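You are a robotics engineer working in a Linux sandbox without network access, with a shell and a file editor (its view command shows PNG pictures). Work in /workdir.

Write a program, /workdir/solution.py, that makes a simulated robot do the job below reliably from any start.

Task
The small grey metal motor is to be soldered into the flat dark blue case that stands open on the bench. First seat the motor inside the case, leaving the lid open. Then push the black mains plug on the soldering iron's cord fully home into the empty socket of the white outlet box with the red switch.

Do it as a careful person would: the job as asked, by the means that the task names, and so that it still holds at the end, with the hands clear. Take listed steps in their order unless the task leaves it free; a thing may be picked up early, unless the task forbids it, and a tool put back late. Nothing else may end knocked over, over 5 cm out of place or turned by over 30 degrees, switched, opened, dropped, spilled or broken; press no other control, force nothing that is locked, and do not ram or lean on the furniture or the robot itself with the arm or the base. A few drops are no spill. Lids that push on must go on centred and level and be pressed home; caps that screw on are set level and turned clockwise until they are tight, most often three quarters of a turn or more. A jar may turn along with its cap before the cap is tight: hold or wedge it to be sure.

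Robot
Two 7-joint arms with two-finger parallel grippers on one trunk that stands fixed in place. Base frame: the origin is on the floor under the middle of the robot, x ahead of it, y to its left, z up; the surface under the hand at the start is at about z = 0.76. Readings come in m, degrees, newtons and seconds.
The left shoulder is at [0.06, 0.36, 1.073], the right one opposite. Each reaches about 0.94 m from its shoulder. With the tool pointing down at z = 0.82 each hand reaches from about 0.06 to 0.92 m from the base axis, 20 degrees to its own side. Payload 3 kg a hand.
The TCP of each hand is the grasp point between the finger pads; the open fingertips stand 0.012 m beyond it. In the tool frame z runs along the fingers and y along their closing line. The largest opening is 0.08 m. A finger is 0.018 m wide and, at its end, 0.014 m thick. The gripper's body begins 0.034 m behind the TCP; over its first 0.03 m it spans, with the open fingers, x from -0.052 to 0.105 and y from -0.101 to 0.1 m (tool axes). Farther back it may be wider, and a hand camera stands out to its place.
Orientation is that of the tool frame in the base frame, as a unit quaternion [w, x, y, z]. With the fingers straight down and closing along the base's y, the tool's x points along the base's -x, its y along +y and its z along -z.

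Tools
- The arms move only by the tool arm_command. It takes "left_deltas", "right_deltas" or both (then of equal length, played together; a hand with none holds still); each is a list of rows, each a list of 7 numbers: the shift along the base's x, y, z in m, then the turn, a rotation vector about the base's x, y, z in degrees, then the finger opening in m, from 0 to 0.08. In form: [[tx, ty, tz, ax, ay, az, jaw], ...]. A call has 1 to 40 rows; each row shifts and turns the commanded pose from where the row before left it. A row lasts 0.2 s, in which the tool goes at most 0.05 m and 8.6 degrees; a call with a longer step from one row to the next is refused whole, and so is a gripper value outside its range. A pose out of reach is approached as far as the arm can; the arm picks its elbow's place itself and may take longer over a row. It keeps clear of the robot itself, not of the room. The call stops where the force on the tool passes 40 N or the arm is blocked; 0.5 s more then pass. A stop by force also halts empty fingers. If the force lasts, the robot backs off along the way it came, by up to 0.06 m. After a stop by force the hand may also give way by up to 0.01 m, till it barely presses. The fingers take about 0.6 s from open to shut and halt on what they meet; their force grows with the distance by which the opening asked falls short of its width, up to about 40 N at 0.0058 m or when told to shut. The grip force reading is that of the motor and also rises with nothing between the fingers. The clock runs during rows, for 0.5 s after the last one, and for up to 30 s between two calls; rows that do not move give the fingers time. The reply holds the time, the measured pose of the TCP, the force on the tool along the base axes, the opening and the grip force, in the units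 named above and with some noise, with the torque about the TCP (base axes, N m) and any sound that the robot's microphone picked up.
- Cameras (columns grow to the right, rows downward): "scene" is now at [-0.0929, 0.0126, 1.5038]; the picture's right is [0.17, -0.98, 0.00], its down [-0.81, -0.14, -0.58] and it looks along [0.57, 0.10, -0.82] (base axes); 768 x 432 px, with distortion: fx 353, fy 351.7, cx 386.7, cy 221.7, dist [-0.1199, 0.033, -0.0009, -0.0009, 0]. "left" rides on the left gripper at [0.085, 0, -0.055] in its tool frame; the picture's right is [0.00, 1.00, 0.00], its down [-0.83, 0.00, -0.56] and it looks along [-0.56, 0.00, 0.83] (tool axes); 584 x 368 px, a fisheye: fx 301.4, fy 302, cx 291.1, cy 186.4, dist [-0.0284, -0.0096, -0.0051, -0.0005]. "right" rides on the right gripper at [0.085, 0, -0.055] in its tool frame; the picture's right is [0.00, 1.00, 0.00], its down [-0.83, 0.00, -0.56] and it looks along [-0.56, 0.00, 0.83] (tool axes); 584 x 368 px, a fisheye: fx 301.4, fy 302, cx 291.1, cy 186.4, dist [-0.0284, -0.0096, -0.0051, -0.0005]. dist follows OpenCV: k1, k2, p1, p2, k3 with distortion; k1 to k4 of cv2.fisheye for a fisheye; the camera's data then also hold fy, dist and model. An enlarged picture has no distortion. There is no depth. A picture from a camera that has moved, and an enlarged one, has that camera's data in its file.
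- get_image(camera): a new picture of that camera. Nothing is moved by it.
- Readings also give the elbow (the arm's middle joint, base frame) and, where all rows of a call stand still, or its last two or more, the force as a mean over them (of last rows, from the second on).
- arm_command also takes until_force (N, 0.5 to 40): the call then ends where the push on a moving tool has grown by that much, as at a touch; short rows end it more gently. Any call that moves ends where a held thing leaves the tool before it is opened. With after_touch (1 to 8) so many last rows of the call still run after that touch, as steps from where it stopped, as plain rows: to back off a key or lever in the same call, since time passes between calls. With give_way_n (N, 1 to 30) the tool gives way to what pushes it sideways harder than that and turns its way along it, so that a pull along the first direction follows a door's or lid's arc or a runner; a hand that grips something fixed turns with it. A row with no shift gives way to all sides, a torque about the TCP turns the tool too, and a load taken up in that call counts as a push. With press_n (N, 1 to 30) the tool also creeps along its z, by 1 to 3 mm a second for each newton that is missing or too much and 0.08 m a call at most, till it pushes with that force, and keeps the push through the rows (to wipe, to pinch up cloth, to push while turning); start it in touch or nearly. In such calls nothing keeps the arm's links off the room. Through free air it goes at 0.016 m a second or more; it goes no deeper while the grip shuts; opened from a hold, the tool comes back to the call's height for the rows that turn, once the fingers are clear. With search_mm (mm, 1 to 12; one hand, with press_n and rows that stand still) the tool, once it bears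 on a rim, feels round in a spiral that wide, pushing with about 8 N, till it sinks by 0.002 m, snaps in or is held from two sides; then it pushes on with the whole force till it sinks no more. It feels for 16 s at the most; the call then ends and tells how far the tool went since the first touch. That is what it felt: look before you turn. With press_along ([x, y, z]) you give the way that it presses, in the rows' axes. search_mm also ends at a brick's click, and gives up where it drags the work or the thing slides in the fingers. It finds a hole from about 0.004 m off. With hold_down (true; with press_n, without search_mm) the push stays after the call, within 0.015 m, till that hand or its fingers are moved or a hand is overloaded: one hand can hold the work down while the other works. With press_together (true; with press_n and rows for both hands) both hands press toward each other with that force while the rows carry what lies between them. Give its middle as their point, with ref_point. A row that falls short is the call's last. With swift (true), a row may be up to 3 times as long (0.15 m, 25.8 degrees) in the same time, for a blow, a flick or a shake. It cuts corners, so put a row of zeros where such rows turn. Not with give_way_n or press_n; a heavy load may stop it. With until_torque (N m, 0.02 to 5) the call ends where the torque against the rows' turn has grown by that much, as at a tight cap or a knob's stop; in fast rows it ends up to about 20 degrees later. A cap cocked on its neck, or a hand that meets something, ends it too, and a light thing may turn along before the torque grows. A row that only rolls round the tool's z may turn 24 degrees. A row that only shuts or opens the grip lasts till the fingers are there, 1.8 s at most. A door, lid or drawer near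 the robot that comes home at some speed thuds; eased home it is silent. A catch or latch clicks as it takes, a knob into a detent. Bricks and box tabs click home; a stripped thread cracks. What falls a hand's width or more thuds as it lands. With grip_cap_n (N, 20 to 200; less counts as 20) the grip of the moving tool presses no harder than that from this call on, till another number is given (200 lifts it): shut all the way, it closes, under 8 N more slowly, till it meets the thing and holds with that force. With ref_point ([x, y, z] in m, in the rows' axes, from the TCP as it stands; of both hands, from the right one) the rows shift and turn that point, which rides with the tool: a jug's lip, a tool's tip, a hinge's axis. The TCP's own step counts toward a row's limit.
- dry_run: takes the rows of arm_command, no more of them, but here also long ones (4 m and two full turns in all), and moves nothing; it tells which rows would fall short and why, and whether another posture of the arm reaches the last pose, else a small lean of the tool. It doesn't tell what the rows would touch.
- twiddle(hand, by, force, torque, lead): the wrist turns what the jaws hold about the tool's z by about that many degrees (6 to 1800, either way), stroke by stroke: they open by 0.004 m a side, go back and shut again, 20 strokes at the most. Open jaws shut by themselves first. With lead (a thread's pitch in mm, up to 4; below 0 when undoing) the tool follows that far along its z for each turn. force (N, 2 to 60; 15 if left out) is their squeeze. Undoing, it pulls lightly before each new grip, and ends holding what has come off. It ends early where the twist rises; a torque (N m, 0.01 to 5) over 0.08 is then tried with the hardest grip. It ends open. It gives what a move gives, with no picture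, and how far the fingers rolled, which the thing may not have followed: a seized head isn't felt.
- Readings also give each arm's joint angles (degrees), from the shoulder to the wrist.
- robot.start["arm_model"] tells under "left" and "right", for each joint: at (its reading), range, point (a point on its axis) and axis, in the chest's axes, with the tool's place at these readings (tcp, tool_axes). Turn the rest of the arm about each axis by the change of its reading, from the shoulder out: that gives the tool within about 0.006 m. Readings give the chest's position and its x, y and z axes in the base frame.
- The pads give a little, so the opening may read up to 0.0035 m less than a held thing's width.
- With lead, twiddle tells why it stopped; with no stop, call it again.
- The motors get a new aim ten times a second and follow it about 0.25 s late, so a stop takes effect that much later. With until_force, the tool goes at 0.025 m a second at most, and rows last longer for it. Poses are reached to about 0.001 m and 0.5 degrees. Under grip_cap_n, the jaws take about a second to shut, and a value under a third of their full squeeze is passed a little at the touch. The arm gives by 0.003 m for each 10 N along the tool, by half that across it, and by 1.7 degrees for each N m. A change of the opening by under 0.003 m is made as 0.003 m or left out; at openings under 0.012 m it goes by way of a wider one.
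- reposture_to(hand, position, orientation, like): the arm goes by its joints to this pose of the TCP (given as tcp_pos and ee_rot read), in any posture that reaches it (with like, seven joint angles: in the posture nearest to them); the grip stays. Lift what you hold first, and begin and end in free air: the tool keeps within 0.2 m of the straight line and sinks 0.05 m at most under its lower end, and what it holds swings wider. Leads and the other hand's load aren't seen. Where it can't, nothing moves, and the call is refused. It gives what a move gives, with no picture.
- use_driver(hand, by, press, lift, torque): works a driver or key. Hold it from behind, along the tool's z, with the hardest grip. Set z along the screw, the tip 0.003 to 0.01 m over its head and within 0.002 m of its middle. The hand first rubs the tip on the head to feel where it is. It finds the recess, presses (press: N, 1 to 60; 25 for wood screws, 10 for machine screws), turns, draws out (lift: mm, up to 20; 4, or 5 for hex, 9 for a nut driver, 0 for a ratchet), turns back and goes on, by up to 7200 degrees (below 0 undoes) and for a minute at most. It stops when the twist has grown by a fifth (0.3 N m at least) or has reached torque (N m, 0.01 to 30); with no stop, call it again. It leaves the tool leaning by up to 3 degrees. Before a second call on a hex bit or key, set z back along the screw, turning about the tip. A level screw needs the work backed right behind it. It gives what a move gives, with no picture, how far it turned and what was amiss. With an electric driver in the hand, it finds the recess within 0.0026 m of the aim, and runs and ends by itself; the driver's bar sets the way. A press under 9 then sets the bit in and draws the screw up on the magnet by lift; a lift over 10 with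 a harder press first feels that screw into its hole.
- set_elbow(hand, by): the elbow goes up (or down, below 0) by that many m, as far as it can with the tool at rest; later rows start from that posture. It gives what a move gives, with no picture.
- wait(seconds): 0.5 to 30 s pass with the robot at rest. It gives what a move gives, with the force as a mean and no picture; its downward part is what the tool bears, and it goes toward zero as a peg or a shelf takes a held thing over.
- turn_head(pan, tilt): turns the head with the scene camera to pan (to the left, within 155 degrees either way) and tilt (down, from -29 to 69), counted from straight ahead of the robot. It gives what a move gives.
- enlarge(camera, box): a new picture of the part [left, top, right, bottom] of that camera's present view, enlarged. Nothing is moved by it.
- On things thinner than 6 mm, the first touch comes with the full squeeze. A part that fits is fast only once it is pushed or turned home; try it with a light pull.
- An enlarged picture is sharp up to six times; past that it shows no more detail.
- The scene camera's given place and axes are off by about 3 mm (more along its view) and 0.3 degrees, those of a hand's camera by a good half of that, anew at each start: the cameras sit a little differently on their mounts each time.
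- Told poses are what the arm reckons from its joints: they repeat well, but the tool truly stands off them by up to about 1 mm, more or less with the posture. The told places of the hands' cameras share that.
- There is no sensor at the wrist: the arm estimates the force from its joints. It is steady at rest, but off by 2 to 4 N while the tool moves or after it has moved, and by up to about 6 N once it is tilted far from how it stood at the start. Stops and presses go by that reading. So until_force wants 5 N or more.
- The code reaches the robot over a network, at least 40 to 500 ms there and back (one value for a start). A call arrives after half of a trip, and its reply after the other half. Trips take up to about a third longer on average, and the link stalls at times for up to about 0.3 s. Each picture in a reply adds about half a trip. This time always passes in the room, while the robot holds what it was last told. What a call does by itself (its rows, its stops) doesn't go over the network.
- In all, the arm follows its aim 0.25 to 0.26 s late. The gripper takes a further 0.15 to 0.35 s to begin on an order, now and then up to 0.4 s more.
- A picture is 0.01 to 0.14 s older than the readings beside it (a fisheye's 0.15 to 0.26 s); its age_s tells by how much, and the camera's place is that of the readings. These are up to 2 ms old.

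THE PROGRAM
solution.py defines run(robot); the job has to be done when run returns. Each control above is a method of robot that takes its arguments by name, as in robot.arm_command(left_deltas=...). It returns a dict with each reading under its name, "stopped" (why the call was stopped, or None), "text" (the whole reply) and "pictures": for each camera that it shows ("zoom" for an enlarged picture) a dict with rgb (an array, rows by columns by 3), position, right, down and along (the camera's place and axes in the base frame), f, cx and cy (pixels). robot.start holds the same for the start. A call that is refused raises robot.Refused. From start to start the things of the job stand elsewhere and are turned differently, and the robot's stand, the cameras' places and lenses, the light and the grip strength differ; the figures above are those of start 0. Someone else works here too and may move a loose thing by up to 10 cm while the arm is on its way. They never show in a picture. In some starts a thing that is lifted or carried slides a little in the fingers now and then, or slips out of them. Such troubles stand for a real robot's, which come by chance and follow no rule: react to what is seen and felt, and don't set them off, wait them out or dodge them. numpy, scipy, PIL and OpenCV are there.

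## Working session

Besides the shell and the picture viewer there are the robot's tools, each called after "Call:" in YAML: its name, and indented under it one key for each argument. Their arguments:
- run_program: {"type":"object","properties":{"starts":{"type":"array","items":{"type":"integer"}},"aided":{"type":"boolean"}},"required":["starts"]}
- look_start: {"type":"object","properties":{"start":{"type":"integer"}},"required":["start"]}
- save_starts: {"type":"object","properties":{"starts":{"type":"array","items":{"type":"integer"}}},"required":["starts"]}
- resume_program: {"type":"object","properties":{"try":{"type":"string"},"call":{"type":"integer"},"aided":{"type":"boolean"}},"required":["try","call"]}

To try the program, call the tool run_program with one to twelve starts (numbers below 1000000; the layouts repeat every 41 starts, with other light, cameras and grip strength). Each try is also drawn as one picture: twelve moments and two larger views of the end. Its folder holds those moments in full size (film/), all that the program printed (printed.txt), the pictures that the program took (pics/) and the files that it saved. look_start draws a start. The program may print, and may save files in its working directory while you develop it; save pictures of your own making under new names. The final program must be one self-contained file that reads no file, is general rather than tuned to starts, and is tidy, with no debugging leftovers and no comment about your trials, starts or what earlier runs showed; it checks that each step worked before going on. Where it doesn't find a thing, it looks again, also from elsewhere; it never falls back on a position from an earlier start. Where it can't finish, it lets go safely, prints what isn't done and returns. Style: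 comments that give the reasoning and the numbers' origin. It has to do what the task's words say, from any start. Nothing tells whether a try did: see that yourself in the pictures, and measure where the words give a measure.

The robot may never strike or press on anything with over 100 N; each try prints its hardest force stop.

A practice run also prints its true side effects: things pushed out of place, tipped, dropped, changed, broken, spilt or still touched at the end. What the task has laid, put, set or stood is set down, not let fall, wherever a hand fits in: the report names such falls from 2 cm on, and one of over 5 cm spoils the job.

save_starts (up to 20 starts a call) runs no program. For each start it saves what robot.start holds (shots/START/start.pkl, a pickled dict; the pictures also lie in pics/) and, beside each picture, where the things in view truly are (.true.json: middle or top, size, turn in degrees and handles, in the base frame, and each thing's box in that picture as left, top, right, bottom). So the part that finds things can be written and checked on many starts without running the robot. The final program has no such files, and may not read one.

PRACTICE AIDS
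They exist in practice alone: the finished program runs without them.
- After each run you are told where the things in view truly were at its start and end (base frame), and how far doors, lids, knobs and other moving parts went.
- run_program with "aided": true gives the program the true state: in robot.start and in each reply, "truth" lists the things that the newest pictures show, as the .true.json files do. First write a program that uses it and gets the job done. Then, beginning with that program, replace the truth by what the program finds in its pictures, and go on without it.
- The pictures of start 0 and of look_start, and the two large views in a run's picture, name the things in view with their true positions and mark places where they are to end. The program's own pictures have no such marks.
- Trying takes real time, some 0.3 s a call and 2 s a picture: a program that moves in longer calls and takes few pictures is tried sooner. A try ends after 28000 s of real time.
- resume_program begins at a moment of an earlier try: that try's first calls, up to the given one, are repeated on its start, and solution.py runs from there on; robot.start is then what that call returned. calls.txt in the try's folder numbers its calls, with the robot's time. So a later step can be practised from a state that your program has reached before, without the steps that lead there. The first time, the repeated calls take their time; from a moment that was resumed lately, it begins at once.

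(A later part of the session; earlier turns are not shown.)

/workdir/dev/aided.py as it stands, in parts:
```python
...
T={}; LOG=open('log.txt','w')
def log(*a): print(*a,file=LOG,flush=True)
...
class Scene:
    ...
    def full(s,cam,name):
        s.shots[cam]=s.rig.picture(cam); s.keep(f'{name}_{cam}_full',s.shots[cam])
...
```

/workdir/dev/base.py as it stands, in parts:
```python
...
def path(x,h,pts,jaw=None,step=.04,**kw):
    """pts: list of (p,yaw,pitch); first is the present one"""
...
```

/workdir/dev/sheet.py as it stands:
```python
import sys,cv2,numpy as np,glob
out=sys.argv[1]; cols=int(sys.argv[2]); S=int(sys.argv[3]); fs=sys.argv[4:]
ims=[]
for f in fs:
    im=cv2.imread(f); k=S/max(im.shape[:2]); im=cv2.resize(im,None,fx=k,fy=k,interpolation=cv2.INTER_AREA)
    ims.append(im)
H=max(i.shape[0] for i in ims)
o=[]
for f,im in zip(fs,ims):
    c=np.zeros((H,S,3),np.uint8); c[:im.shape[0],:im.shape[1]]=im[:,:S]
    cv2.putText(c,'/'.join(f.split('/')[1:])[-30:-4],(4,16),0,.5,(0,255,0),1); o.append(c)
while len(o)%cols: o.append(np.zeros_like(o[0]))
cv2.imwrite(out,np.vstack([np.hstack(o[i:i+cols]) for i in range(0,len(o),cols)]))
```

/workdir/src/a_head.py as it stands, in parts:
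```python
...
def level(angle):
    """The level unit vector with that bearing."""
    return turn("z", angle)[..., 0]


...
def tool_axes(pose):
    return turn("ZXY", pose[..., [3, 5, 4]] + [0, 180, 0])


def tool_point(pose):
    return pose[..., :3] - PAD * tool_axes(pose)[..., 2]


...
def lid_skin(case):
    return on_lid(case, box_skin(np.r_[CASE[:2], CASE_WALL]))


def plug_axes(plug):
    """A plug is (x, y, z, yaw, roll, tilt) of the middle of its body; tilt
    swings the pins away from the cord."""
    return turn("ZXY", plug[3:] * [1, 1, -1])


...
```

View /tmp/a.png

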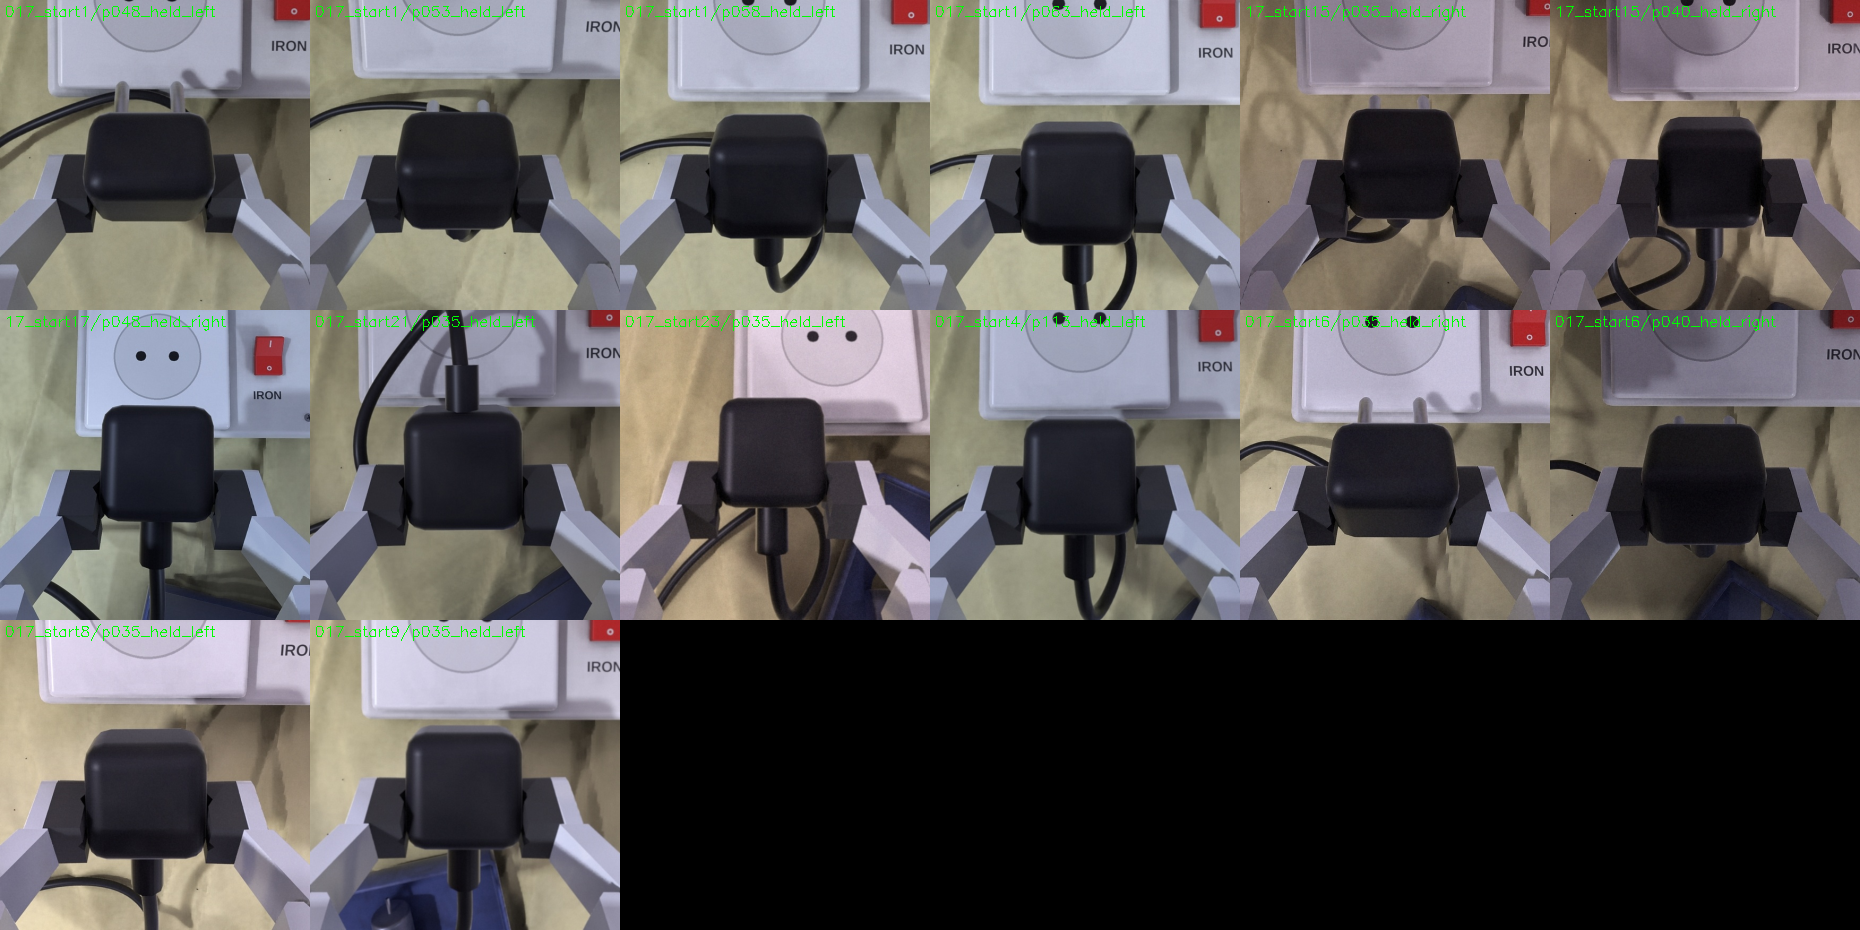

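```bash
cd /workdir && python3 dev/sheet.py /tmp/a.png 6 310 $(ls runs/017*/*side*.jpg | grep -v full | head -18) $(ls runs/017_start{8,9,15}/*holes*.jpg)
```

```text
(no output)
```

View /tmp/a.png

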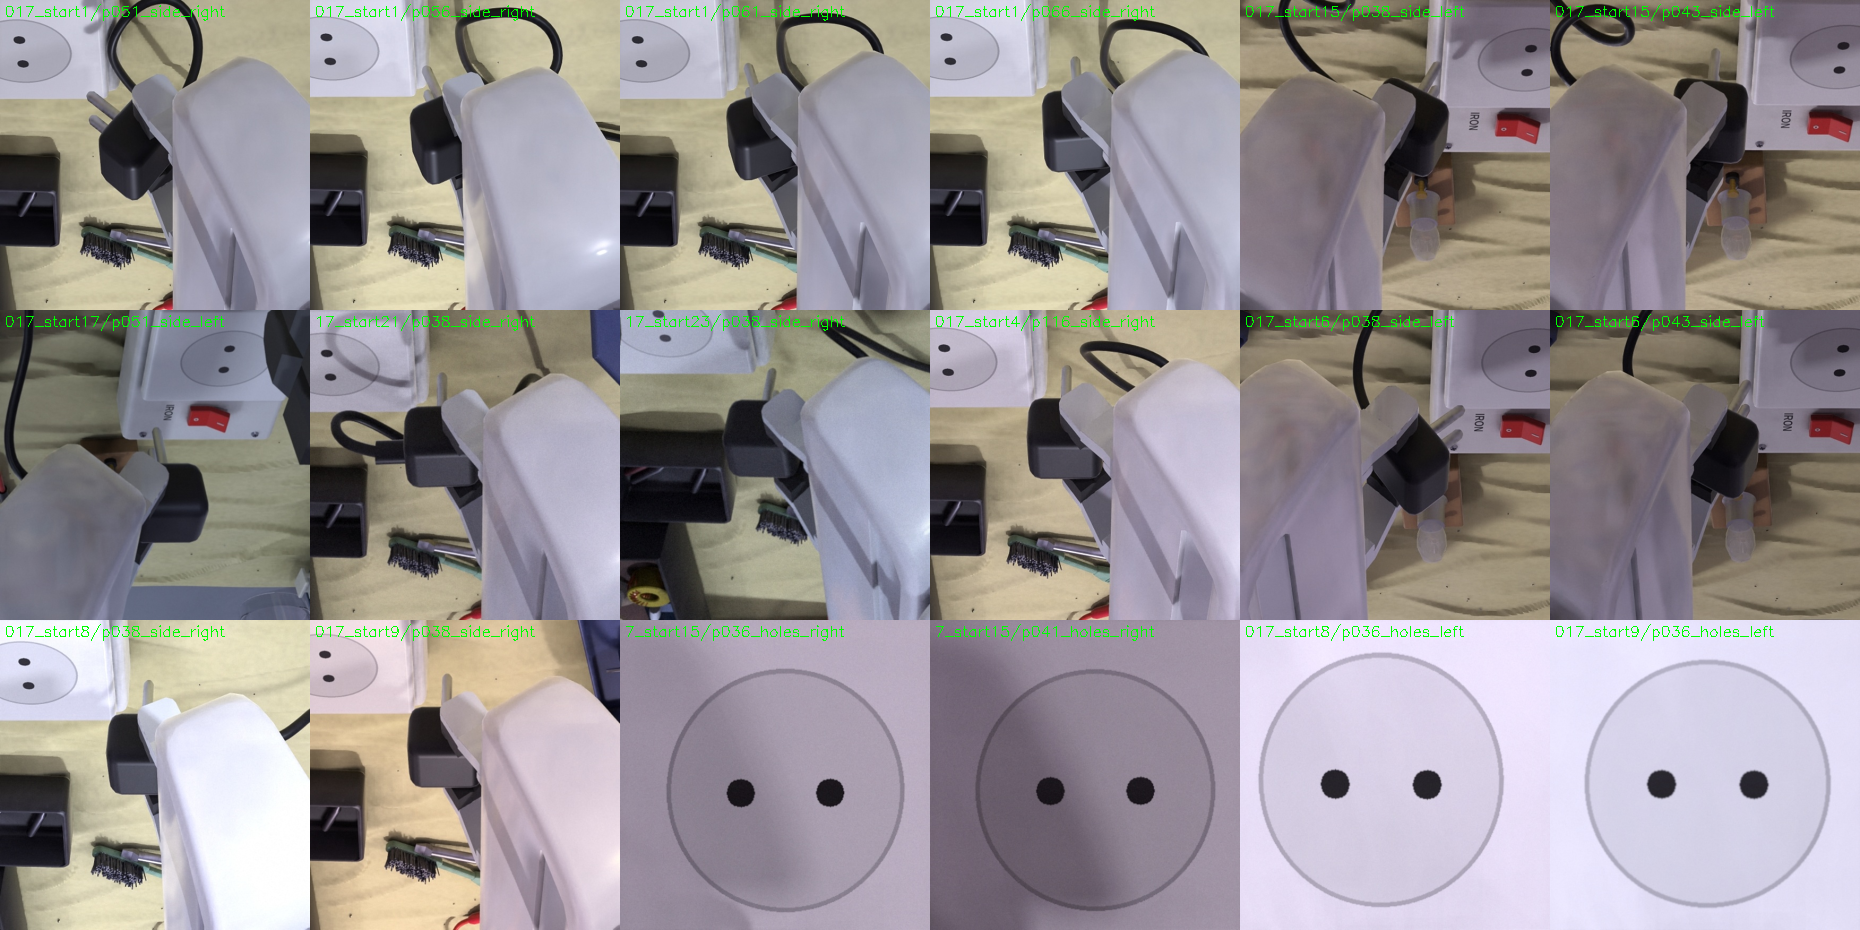

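```bash
cd /workdir && cat > dev/data.py <<'E'
import sys,glob,pickle,os
exec(open('/workdir/src/a_head.py').read())
def load(f): return pickle.load(open(f,'rb'))
def tcase(T):
    c=T['flat bit case']; return np.r_[c['centre'][:2],c['yaw'],T.get('bit case lid',{}).get('now',95.)]
def tmotor(T):
    m=T['small motor']; return np.r_[np.array(m['centre'])-level(m['yaw'])*.0035+[0,0,.0005],m['yaw']]
def tplug(T,sign=-1):
    t=T['soldering iron plug']; tilt=sign*t['tilt'] if t['tilt']>20 else 0
    p=np.r_[t['centre'],t['yaw']+90,0,tilt]; p[:3]+=plug_axes(p)[:,2]*.0095; return p
def project(c,P):
    d=np.atleast_2d(P)-c['position']
    x,y,z=d@c['right'],d@c['down'],d@c['along']
    k=c.get('dist'); fy=c.get('fy',c['f'])
    if c.get('model')=='fisheye':
        r=np.hypot(x,y); t=np.arctan2(r,z); td=t*(1+k[0]*t**2+k[1]*t**4+k[2]*t**6+k[3]*t**8); u,v=x/r*td,y/r*td
    else:
        u,v=x/z,y/z
        if c.get('model')=='radial':
            r2=u*u+v*v; g=1+k[0]*r2+k[1]*r2**2+k[4]*r2**3
            u,v=u*g+2*k[2]*u*v+k[3]*(r2+2*u*u),v*g+k[2]*(r2+2*v*v)+2*k[3]*u*v
    return np.c_[c['cx']+c['f']*u,c['cy']+fy*v]
def at(c,P):
    uv=project(c,P).round().astype(int); H,W=c['rgb'].shape[:2]
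    ok=(uv[:,0]>=0)&(uv[:,0]<W)&(uv[:,1]>=0)&(uv[:,1]<H)&((np.atleast_2d(P)-c['position'])@c['along']>0)
    return c['rgb'][uv[ok,1],uv[ok,0]].astype(float)
E
cat > /tmp/c1.py <<'E'
exec(open('/workdir/dev/data.py').read())
rng=np.random.default_rng(0)
def f(c):
    if len(c)<5: return ' '*19
    m=np.median(c,0)+1; return f'{m.mean():4.0f} {np.log(m[2]/np.sqrt(m[0]*m[1])):+.2f} {np.log(m[0]/m[1]):+.2f}  |'
print(' '*30,'mat                wood               motor              plug               lid                outlet             finger')
for r in sys.argv[1:]:
  for fn in sorted(glob.glob(f'/workdir/runs/{r}/p0[0-3]*.pkl'))[3:33]:
    d=load(fn); T=d['truth']; s=np.array(T['socket']['centre'])
    cam=[c for c in ('scene','left','right') if c in fn][0]
    mat=at(d,np.c_[s[0]-rng.uniform(.06,.33,3000),s[1]+rng.uniform(-.12,.2,3000),np.full(3000,.76)])
    wood=at(d,np.c_[s[0]-rng.uniform(.38,.6,3000),s[1]+rng.uniform(-.3,.3,3000),np.full(3000,.76)])
    mo=at(d,tmotor(T)[:3]+rng.uniform(-.007,.007,(200,3))); pl=at(d,tplug(T)[:3]+rng.uniform(-.011,.011,(200,3)))
    lid=at(d,lid_skin(tcase(T))); ou=at(d,s+rng.uniform(-.04,.04,(200,3))*[1,1,0])
    fi=[]
    if cam!='scene' and 'full' in fn:
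        p=d['poses'][cam]; fi=at(d,tool_point(p)+(np.array([[0.009,s*(d['gaps'][cam]/2+.018),-.02] for s in(1,-1)]*20)+rng.uniform(-.003,.003,(40,3)))@tool_axes(p).T)
    print(os.path.basename(fn)[:-4].ljust(28),*[f(c) for c in(mat,wood,mo,pl,lid,ou,fi)])
E
python3 /tmp/c1.py 017_start23 017_start9 | cut -c1-175
```

```text
                               mat                wood               motor              plug               lid                outlet             finger
p004_survey_scene_full        162 -0.17 +0.02  |   43 -0.14 +0.18  |   77 +0.24 -0.01  |   47 +0.23 +0.00  |   95 +0.32 -0.05  |  208 +0.10 -0.01  |                    
p005_survey_left_full         180 -0.25 +0.11  |   58 -0.11 +0.22  |   83 +0.16 +0.09  |   58 +0.10 +0.11  |   71 +0.48 +0.00  |  233 +0.01 +0.08  |  215 +0.05 +0.05  |
p006_survey_right_full        158 -0.16 +0.01  |   42 -0.11 +0.16  |  110 +0.26 -0.06  |   66 +0.21 -0.02  |   78 +0.53 -0.13  |  200 +0.12 -0.03  |  157 +0.17 -0.05  |
p007_area_scene               166 -0.17 +0.02  |   43 -0.14 +0.18  |   75 +0.28 -0.01  |   48 +0.23 +0.01  |   98 +0.32 -0.05  |  212 +0.11 -0.01  |                    
p008_motor_scene              164 -0.17 +0.03  |   42 -0.17 +0.18  |   76 +0.25 +0.00  |   48 +0.22 +0.00  |   95 +0.33 -0.05  |                                        
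p009_motor_left               173 -0.25 +0.12  |                       73 +0.17 +0.10  |   54 +0.12 +0.10  |                                                            
p010_motor_right              160 -0.16 +0.01  |                      106 +0.27 -0.07  |                                                                                
p011_plug_scene               165 -0.17 +0.03  |                       77 +0.27 +0.00  |   48 +0.22 +0.00  |   97 +0.33 -0.05  |                                        
p012_plug_left                175 -0.26 +0.12  |                       76 +0.17 +0.10  |   55 +0.13 +0.10  |                                                            
p013_plug_right               152 -0.16 +0.00  |                                           58 +0.21 -0.03  |                                                            
p014_closemotor_left_full     165 -0.26 +0.12  |   57 -0.18 +0.23  |   90 +0.17 +0.09  |   48 +0.14 +0.11  |  120 +0.08 +0.07  |   44 +0.00 +0.14  |  113 +0.04 +0.09  |
p015_closemotor_left          134 -0.28 +0.12  |                       76 +0.17 +0.07  |                       46 +0.36 +0.01  |                                        
p016_confirmmotor_left_full   138 -0.17 +0.13  |   61 -0.15 +0.23  |   78 +0.07 +0.12  |   42 +0.11 +0.10  |   70 +0.32 +0.03  |  106 -0.14 +0.11  |  136 -0.07 +0.09  |
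p017_confirmcase_left_full    146 -0.27 +0.12  |   77 -0.07 +0.19  |   73 +0.02 +0.11  |   54 +0.11 +0.08  |   57 +0.32 +0.02  |  209 +0.03 +0.08  |  133 -0.15 +0.11  |
p018_confirmcase_left_full    146 -0.26 +0.11  |   94 -0.02 +0.16  |   74 +0.03 +0.11  |   37 -0.09 +0.16  |   53 +0.31 +0.06  |  211 +0.02 +0.08  |  137 -0.18 +0.11  |
p019_confirmcase_left_full    117 -0.24 +0.13  |   96 +0.02 +0.15  |   47 +0.00 +0.13  |                       40 +0.36 +0.06  |  166 +0.02 +0.09  |  106 -0.15 +0.11  |
p020_survey_scene_full        163 -0.17 +0.02  |   43 -0.14 +0.18  |   78 +0.25 +0.00  |   46 +0.23 +0.00  |   96 +0.32 -0.05  |  208 +0.10 -0.01  |                    
p021_survey_left_full         179 -0.26 +0.11  |   57 -0.12 +0.20  |   79 +0.22 +0.08  |   55 +0.12 +0.10  |   69 +0.48 +0.00  |  226 +0.02 +0.08  |  213 +0.05 +0.05  |
p022_survey_right_full        154 -0.16 +0.00  |   40 -0.11 +0.17  |   75 +0.54 -0.15  |   67 +0.17 -0.03  |   73 +0.55 -0.14  |  194 +0.12 -0.03  |  161 +0.17 -0.06  |
p023_area_scene               167 -0.17 +0.02  |   43 -0.14 +0.18  |   79 +0.27 -0.01  |   48 +0.22 +0.00  |   98 +0.32 -0.05  |  213 +0.11 -0.01  |                    
p024_motor_scene              162 -0.16 +0.02  |                       80 +0.27 -0.01  |   49 +0.22 +0.00  |   97 +0.33 -0.05  |  214 +0.11 -0.01  |                    
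p025_motor_left                71 +0.37 +0.03  |                       69 +0.23 +0.07  |                       66 +0.52 -0.02  |                                        
p026_motor_right               90 +0.47 -0.10  |                       85 +0.55 -0.13  |                       83 +0.54 -0.13  |                                        
p027_plug_scene               168 -0.17 +0.02  |                       79 +0.26 -0.01  |   49 +0.22 +0.00  |   97 +0.33 -0.05  |                                        
p028_plug_left                167 -0.26 +0.12  |                                           49 +0.14 +0.09  |                                                            
p029_plug_right               165 -0.16 +0.00  |                                           68 +0.19 -0.03  |                                                            
p030_closeplug_left_full      163 -0.25 +0.11  |  102 +0.05 +0.10  |   74 +0.20 +0.09  |   51 +0.12 +0.08  |   78 +0.46 +0.00  |  219 +0.02 +0.09  |  229 +0.07 +0.07  |
p031_closeplug_left           171 -0.26 +0.12  |                                           48 +0.12 +0.11  |                                                            
p032_confirmplug_left_full    144 -0.25 +0.11  |   44 -0.25 +0.29  |   69 +0.21 +0.06  |   41 +0.11 +0.13  |   66 +0.52 -0.01  |  186 +0.00 +0.08  |  200 +0.08 +0.07  |
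p033_confirmcase_left_full    132 -0.19 +0.12  |                       69 +0.18 +0.11  |   44 +0.12 +0.12  |   51 +0.37 +0.05  |  203 +0.03 +0.08  |  197 +0.08 +0.07  |
p004_survey_scene_full        192 -0.21 +0.06  |   48 -0.19 +0.24  |  101 +0.22 +0.00  |   41 +0.18 +0.08  |   86 +0.45 -0.06  |  225 +0.05 +0.02  |                    
p005_survey_left_full         173 -0.19 +0.04  |   51 -0.07 +0.13  |   68 +0.25 +0.01  |   36 +0.17 +0.01  |   84 +0.45 -0.06  |  212 +0.09 +0.01  |  207 +0.13 -0.01  |
p006_survey_right_full        197 -0.26 +0.12  |   50 -0.26 +0.30  |  105 +0.14 +0.07  |   55 +0.07 +0.09  |  122 +0.10 +0.08  |  235 -0.01 +0.08  |  190 +0.07 +0.07  |
p007_area_scene               194 -0.21 +0.06  |   49 -0.21 +0.23  |  101 +0.23 +0.00  |   41 +0.21 +0.05  |   87 +0.45 -0.05  |  232 +0.02 +0.03  |                    
p008_motor_scene                                   79 -0.18 +0.23  |  158 +0.19 +0.01  |                                                                                
p009_motor_left                                   103 -0.10 +0.16  |  153 +0.23 +0.02  |                                                                                
p010_motor_right                                   95 -0.24 +0.27  |  182 +0.12 +0.07  |                                                                                
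p011_plug_scene               173 -0.22 +0.07  |                                           40 +0.20 +0.05  |   87 +0.45 -0.05  |                                        
p012_plug_left                174 -0.18 +0.05  |                                           34 +0.21 +0.03  |  151 +0.03 +0.03  |                                        
p013_plug_right               187 -0.27 +0.12  |                                           54 +0.09 +0.12  |  112 +0.13 +0.06  |                                        
p014_closemotor_left_full     233 -0.17 +0.03  |   67 -0.13 +0.19  |  138 +0.24 -0.01  |                                                              162 +0.08 +0.01  |
p015_closemotor_left                               88 -0.14 +0.18  |  191 +0.21 -0.01  |                                                                                
p016_confirmmotor_left_full                        78 -0.02 +0.14  |   80 +0.28 -0.03  |                                                              200 +0.15 -0.03  |
p017_confirmcase_left_full    182 -0.18 +0.05  |   78 -0.01 +0.15  |   75 +0.12 +0.03  |   51 +0.15 +0.02  |   78 +0.52 -0.05  |                      188 +0.06 +0.02  |
p018_confirmcase_left_full    163 -0.17 +0.05  |   85 +0.19 +0.14  |   68 +0.09 +0.03  |   39 +0.10 +0.05  |   78 +0.32 +0.03  |  150 +0.09 +0.04  |  173 +0.03 +0.02  |
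p019_confirmcase_left_full    158 -0.16 +0.06  |   97 +0.03 +0.11  |   68 +0.07 +0.03  |   32 -0.01 +0.09  |   87 +0.17 +0.01  |                      174 +0.02 +0.02  |
p020_survey_scene_full        191 -0.21 +0.06  |   48 -0.19 +0.24  |   87 +0.45 -0.05  |   43 +0.18 +0.05  |   86 +0.45 -0.06  |  227 +0.04 +0.03  |                    
p021_survey_left_full         171 -0.19 +0.05  |   51 -0.06 +0.15  |  106 +0.25 -0.01  |   38 +0.17 +0.03  |   83 +0.45 -0.04  |  205 +0.08 +0.02  |  211 +0.12 -0.00  |
p022_survey_right_full        186 -0.27 +0.11  |   46 -0.27 +0.30  |  109 +0.14 +0.08  |   49 +0.08 +0.13  |  114 +0.10 +0.08  |  220 -0.01 +0.08  |  165 +0.06 +0.07  |
p023_area_scene               194 -0.21 +0.06  |   49 -0.21 +0.23  |   88 +0.45 -0.05  |   42 +0.19 +0.06  |   87 +0.45 -0.05  |  230 +0.03 +0.02  |                    
p024_motor_scene              192 -0.21 +0.06  |                       89 +0.45 -0.05  |   42 +0.20 +0.08  |   87 +0.45 -0.05  |  236 +0.04 +0.02  |                    
p025_motor_left               149 +0.02 +0.02  |                      112 +0.26 -0.00  |                      110 +0.53 -0.07  |                                        
p026_motor_right              173 -0.14 +0.08  |                      101 +0.15 +0.08  |                      137 +0.11 +0.08  |                                        
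p027_plug_scene               180 -0.22 +0.07  |                       89 +0.45 -0.05  |   43 +0.20 +0.05  |   87 +0.45 -0.05  |                                        
p028_plug_left                163 -0.18 +0.05  |                                           29 +0.14 +0.05  |  142 +0.03 +0.03  |                                        
p029_plug_right               166 -0.26 +0.11  |                                           46 +0.09 +0.13  |  100 +0.15 +0.06  |                                        
p030_closeplug_left_full      191 -0.18 +0.05  |  174 +0.13 +0.02  |   91 +0.27 +0.01  |   50 +0.19 +0.02  |  109 +0.48 -0.06  |  179 +0.06 +0.03  |  213 +0.13 +0.00  |
p031_closeplug_left           166 -0.19 +0.05  |                                           44 +0.20 +0.05  |                                                            
p032_confirmplug_left_full    203 -0.15 +0.05  |    1 +0.00 +0.00  |   93 +0.28 +0.02  |   50 +0.19 +0.02  |  117 +0.40 -0.03  |                      230 +0.11 +0.00  |
p033_confirmcase_left_full    171 -0.08 +0.04  |                       90 +0.28 -0.01  |   49 +0.19 +0.02  |                      234 +0.08 +0.01  |  215 +0.13 +0.01  |
```

```bash
cd /workdir && cat >> dev/data.py <<'E'
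def hues(rgb,blur=1.0):
    L=np.log(cv2.GaussianBlur(rgb.astype(np.float32),(0,0),blur)+2)
    return np.stack([L[...,2]-L[...,:2].mean(-1),L[...,0]-L[...,1],L.mean(-1)],-1)
def refs(run):
    R={}; rng=np.random.default_rng(0)
    for cam in('scene','left','right'):
        d=load(sorted(glob.glob(f'{run}/p*_survey_{cam}_full.pkl'))[0]); s=np.array(d['truth']['socket']['centre'])
        m=np.log(np.median(at(d,np.c_[s[0]-rng.uniform(.06,.3,3000),s[1]+rng.uniform(-.12,.2,3000),np.full(3000,.76)]),0)+2)
        R[cam]=np.array([m[2]-m[:2].mean(),m[0]-m[1],m.mean()])
    return R
def camof(fn): return [c for c in ('scene','left','right') if c in os.path.basename(fn)][0]
E
cat > /tmp/c2.py <<'E'
exec(open('/workdir/dev/data.py').read())
fs=sys.argv[3:]; S=int(sys.argv[2]); cols=int(sys.argv[1]); o=[]
for fn in fs:
    R=refs(os.path.dirname(fn)); d=load(fn); h=hues(d['rgb'],1.5)-R[camof(fn)]
    b=h[...,0]-0.5*h[...,1]
    im=cv2.applyColorMap(np.uint8(np.clip((b+.1)/1.0,0,1)*255),cv2.COLORMAP_JET)
    if im.shape[1]==768: im=im[:,166:601]
    k=S/max(im.shape[:2]); im=cv2.resize(im,None,fx=k,fy=k,interpolation=cv2.INTER_AREA); c=np.zeros((S,S,3),np.uint8); c[:im.shape[0],:im.shape[1]]=im[:S,:S]; o.append(c)
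while len(o)%cols: o.append(np.zeros_like(o[0]))
cv2.imwrite('/tmp/a.png',np.vstack([np.hstack(o[i:i+cols]) for i in range(0,len(o),cols)]))
E
python3 /tmp/c2.py 7 250 $(for s in 1 4 9 15 21 23; do ls runs/017_start$s/p0{08,09,10,11,12,13,15}*.pkl; done)
```

```text
(no output)
```

View /tmp/a.png

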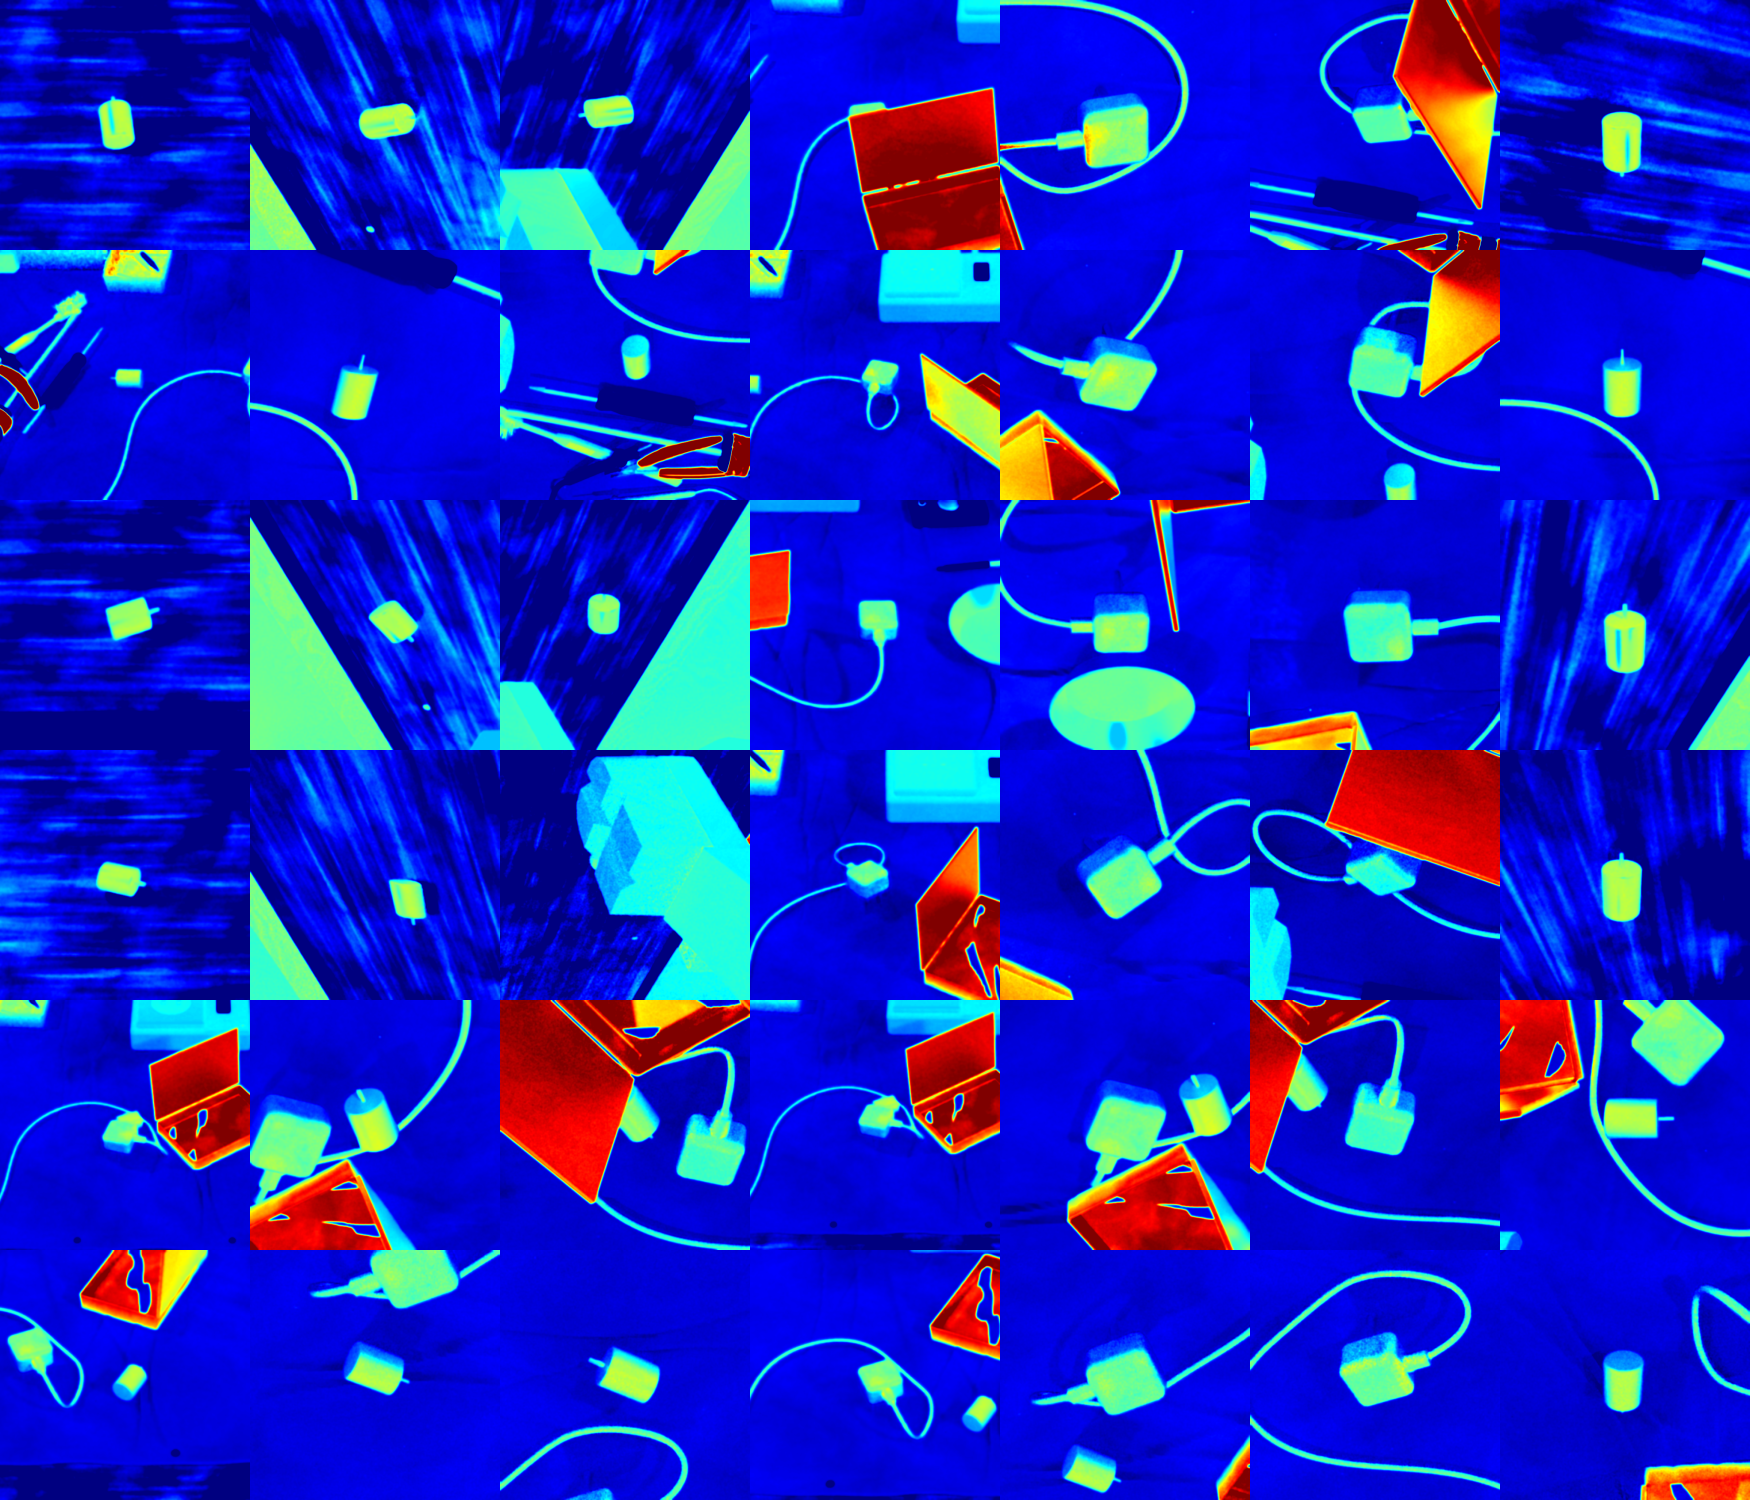

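```bash
cd /workdir && python3 - <<'E'
exec(open('/workdir/dev/data.py').read())
fs=[]
for fn in sorted(glob.glob('runs/017*/p*plug_*.pkl')):
    if 'full' in fn: continue
    d=load(fn); t=d['truth']['soldering iron plug']
    if t['tilt']>20 or t['centre'][2]>.795: print(fn[9:],t['centre'],t['yaw'],t['tilt']); fs.append(fn[:-3]+'jpg')
open('/tmp/fs','w').write(' '.join(fs))
E
python3 dev/sheet.py /tmp/a.png 6 300 $(cat /tmp/fs | tr ' ' '\n' | grep -v scene | head -24)
```

```text
start12/p040_plug_scene.pkl [0.766, -0.035, 0.775] -66.0 50
start12/p041_plug_left.pkl [0.766, -0.035, 0.775] -66.0 50
start12/p042_plug_right.pkl [0.766, -0.035, 0.775] -66.0 50
start12/p044_closeplug_left.pkl [0.766, -0.035, 0.775] -66.0 50
start12/p053_plug_scene.pkl [0.78, -0.029, 0.777] -52.0 90
start12/p054_plug_left.pkl [0.78, -0.029, 0.777] -52.0 90
start12/p055_plug_right.pkl [0.78, -0.029, 0.777] -52.0 90
start12/p063_plug_scene.pkl [0.78, -0.029, 0.777] -52.0 90
start12/p064_plug_left.pkl [0.78, -0.029, 0.777] -52.0 90
start12/p065_plug_right.pkl [0.78, -0.029, 0.777] -52.0 90
start12/p073_plug_scene.pkl [0.78, -0.029, 0.777] -52.0 90
start12/p074_plug_left.pkl [0.78, -0.029, 0.777] -52.0 90
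start12/p075_plug_right.pkl [0.78, -0.029, 0.777] -52.0 90
start12/p083_plug_scene.pkl [0.78, -0.029, 0.777] -52.0 90
start12/p084_plug_left.pkl [0.78, -0.029, 0.777] -52.0 90
start12/p085_plug_right.pkl [0.78, -0.029, 0.777] -52.0 90
start12/p093_plug_scene.pkl [0.78, -0.029, 0.777] -52.0 90
start12/p094_plug_left.pkl [0.78, -0.029, 0.777] -52.0 90
start12/p095_plug_right.pkl [0.78, -0.029, 0.777] -52.0 90
start12/p103_plug_scene.pkl [0.78, -0.029, 0.777] -52.0 90
start12/p104_plug_left.pkl [0.78, -0.029, 0.777] -52.0 90
start12/p105_plug_right.pkl [0.78, -0.029, 0.777] -52.0 90
start12/p113_plug_scene.pkl [0.78, -0.029, 0.777] -52.0 90
start12/p114_plug_left.pkl [0.78, -0.029, 0.777] -52.0 90
start12/p115_plug_right.pkl [0.78, -0.029, 0.777] -52.0 90
start4/p092_plug_scene.pkl [0.727, 0.081, 0.775] -106.0 50
start4/p093_plug_left.pkl [0.727, 0.081, 0.775] -106.0 50
start4/p094_plug_right.pkl [0.727, 0.081, 0.775] -106.0 50
start4/p096_closeplug_left.pkl [0.727, 0.081, 0.775] -106.0 50
start4/p105_plug_scene.pkl [0.727, 0.08, 0.775] -106.0 50
start4/p106_plug_left.pkl [0.727, 0.08, 0.775] -106.0 50
start4/p107_plug_right.pkl [0.727, 0.08, 0.775] -106.0 50
start4/p109_closeplug_left.pkl [0.727, 0.08, 0.775] -106.0 50
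start6/p051_plug_scene.pkl [0.834, 0.063, 0.775] -61.0 50
start6/p052_plug_left.pkl [0.834, 0.063, 0.775] -61.0 50
start6/p053_plug_right.pkl [0.834, 0.063, 0.775] -61.0 50
start6/p061_plug_scene.pkl [0.834, 0.063, 0.775] -61.0 50
start6/p062_plug_left.pkl [0.834, 0.063, 0.775] -61.0 50
start6/p063_plug_right.pkl [0.834, 0.063, 0.775] -61.0 50
start6/p071_plug_scene.pkl [0.834, 0.063, 0.775] -61.0 50
start6/p072_plug_left.pkl [0.834, 0.063, 0.775] -61.0 50
start6/p073_plug_right.pkl [0.834, 0.063, 0.775] -61.0 50
start6/p081_plug_scene.pkl [0.834, 0.063, 0.775] -61.0 50
start6/p082_plug_left.pkl [0.834, 0.063, 0.775] -61.0 50
start6/p083_plug_right.pkl [0.834, 0.063, 0.775] -61.0 50
start6/p091_plug_scene.pkl [0.834, 0.063, 0.775] -61.0 50
start6/p092_plug_left.pkl [0.834, 0.063, 0.775] -61.0 50
start6/p093_plug_right.pkl [0.834, 0.063, 0.775] -61.0 50
start6/p101_plug_scene.pkl [0.834, 0.063, 0.775] -61.0 50
start6/p102_plug_left.pkl [0.834, 0.063, 0.775] -61.0 50
start6/p103_plug_right.pkl [0.834, 0.063, 0.775] -61.0 50
start6/p111_plug_scene.pkl [0.834, 0.063, 0.775] -61.0 50
start6/p112_plug_left.pkl [0.834, 0.063, 0.775] -61.0 50
start6/p113_plug_right.pkl [0.834, 0.063, 0.775] -61.0 50
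start6/p121_plug_scene.pkl [0.834, 0.063, 0.775] -61.0 50
start6/p122_plug_left.pkl [0.834, 0.063, 0.775] -61.0 50
start6/p123_plug_right.pkl [0.834, 0.063, 0.775] -61.0 50
```

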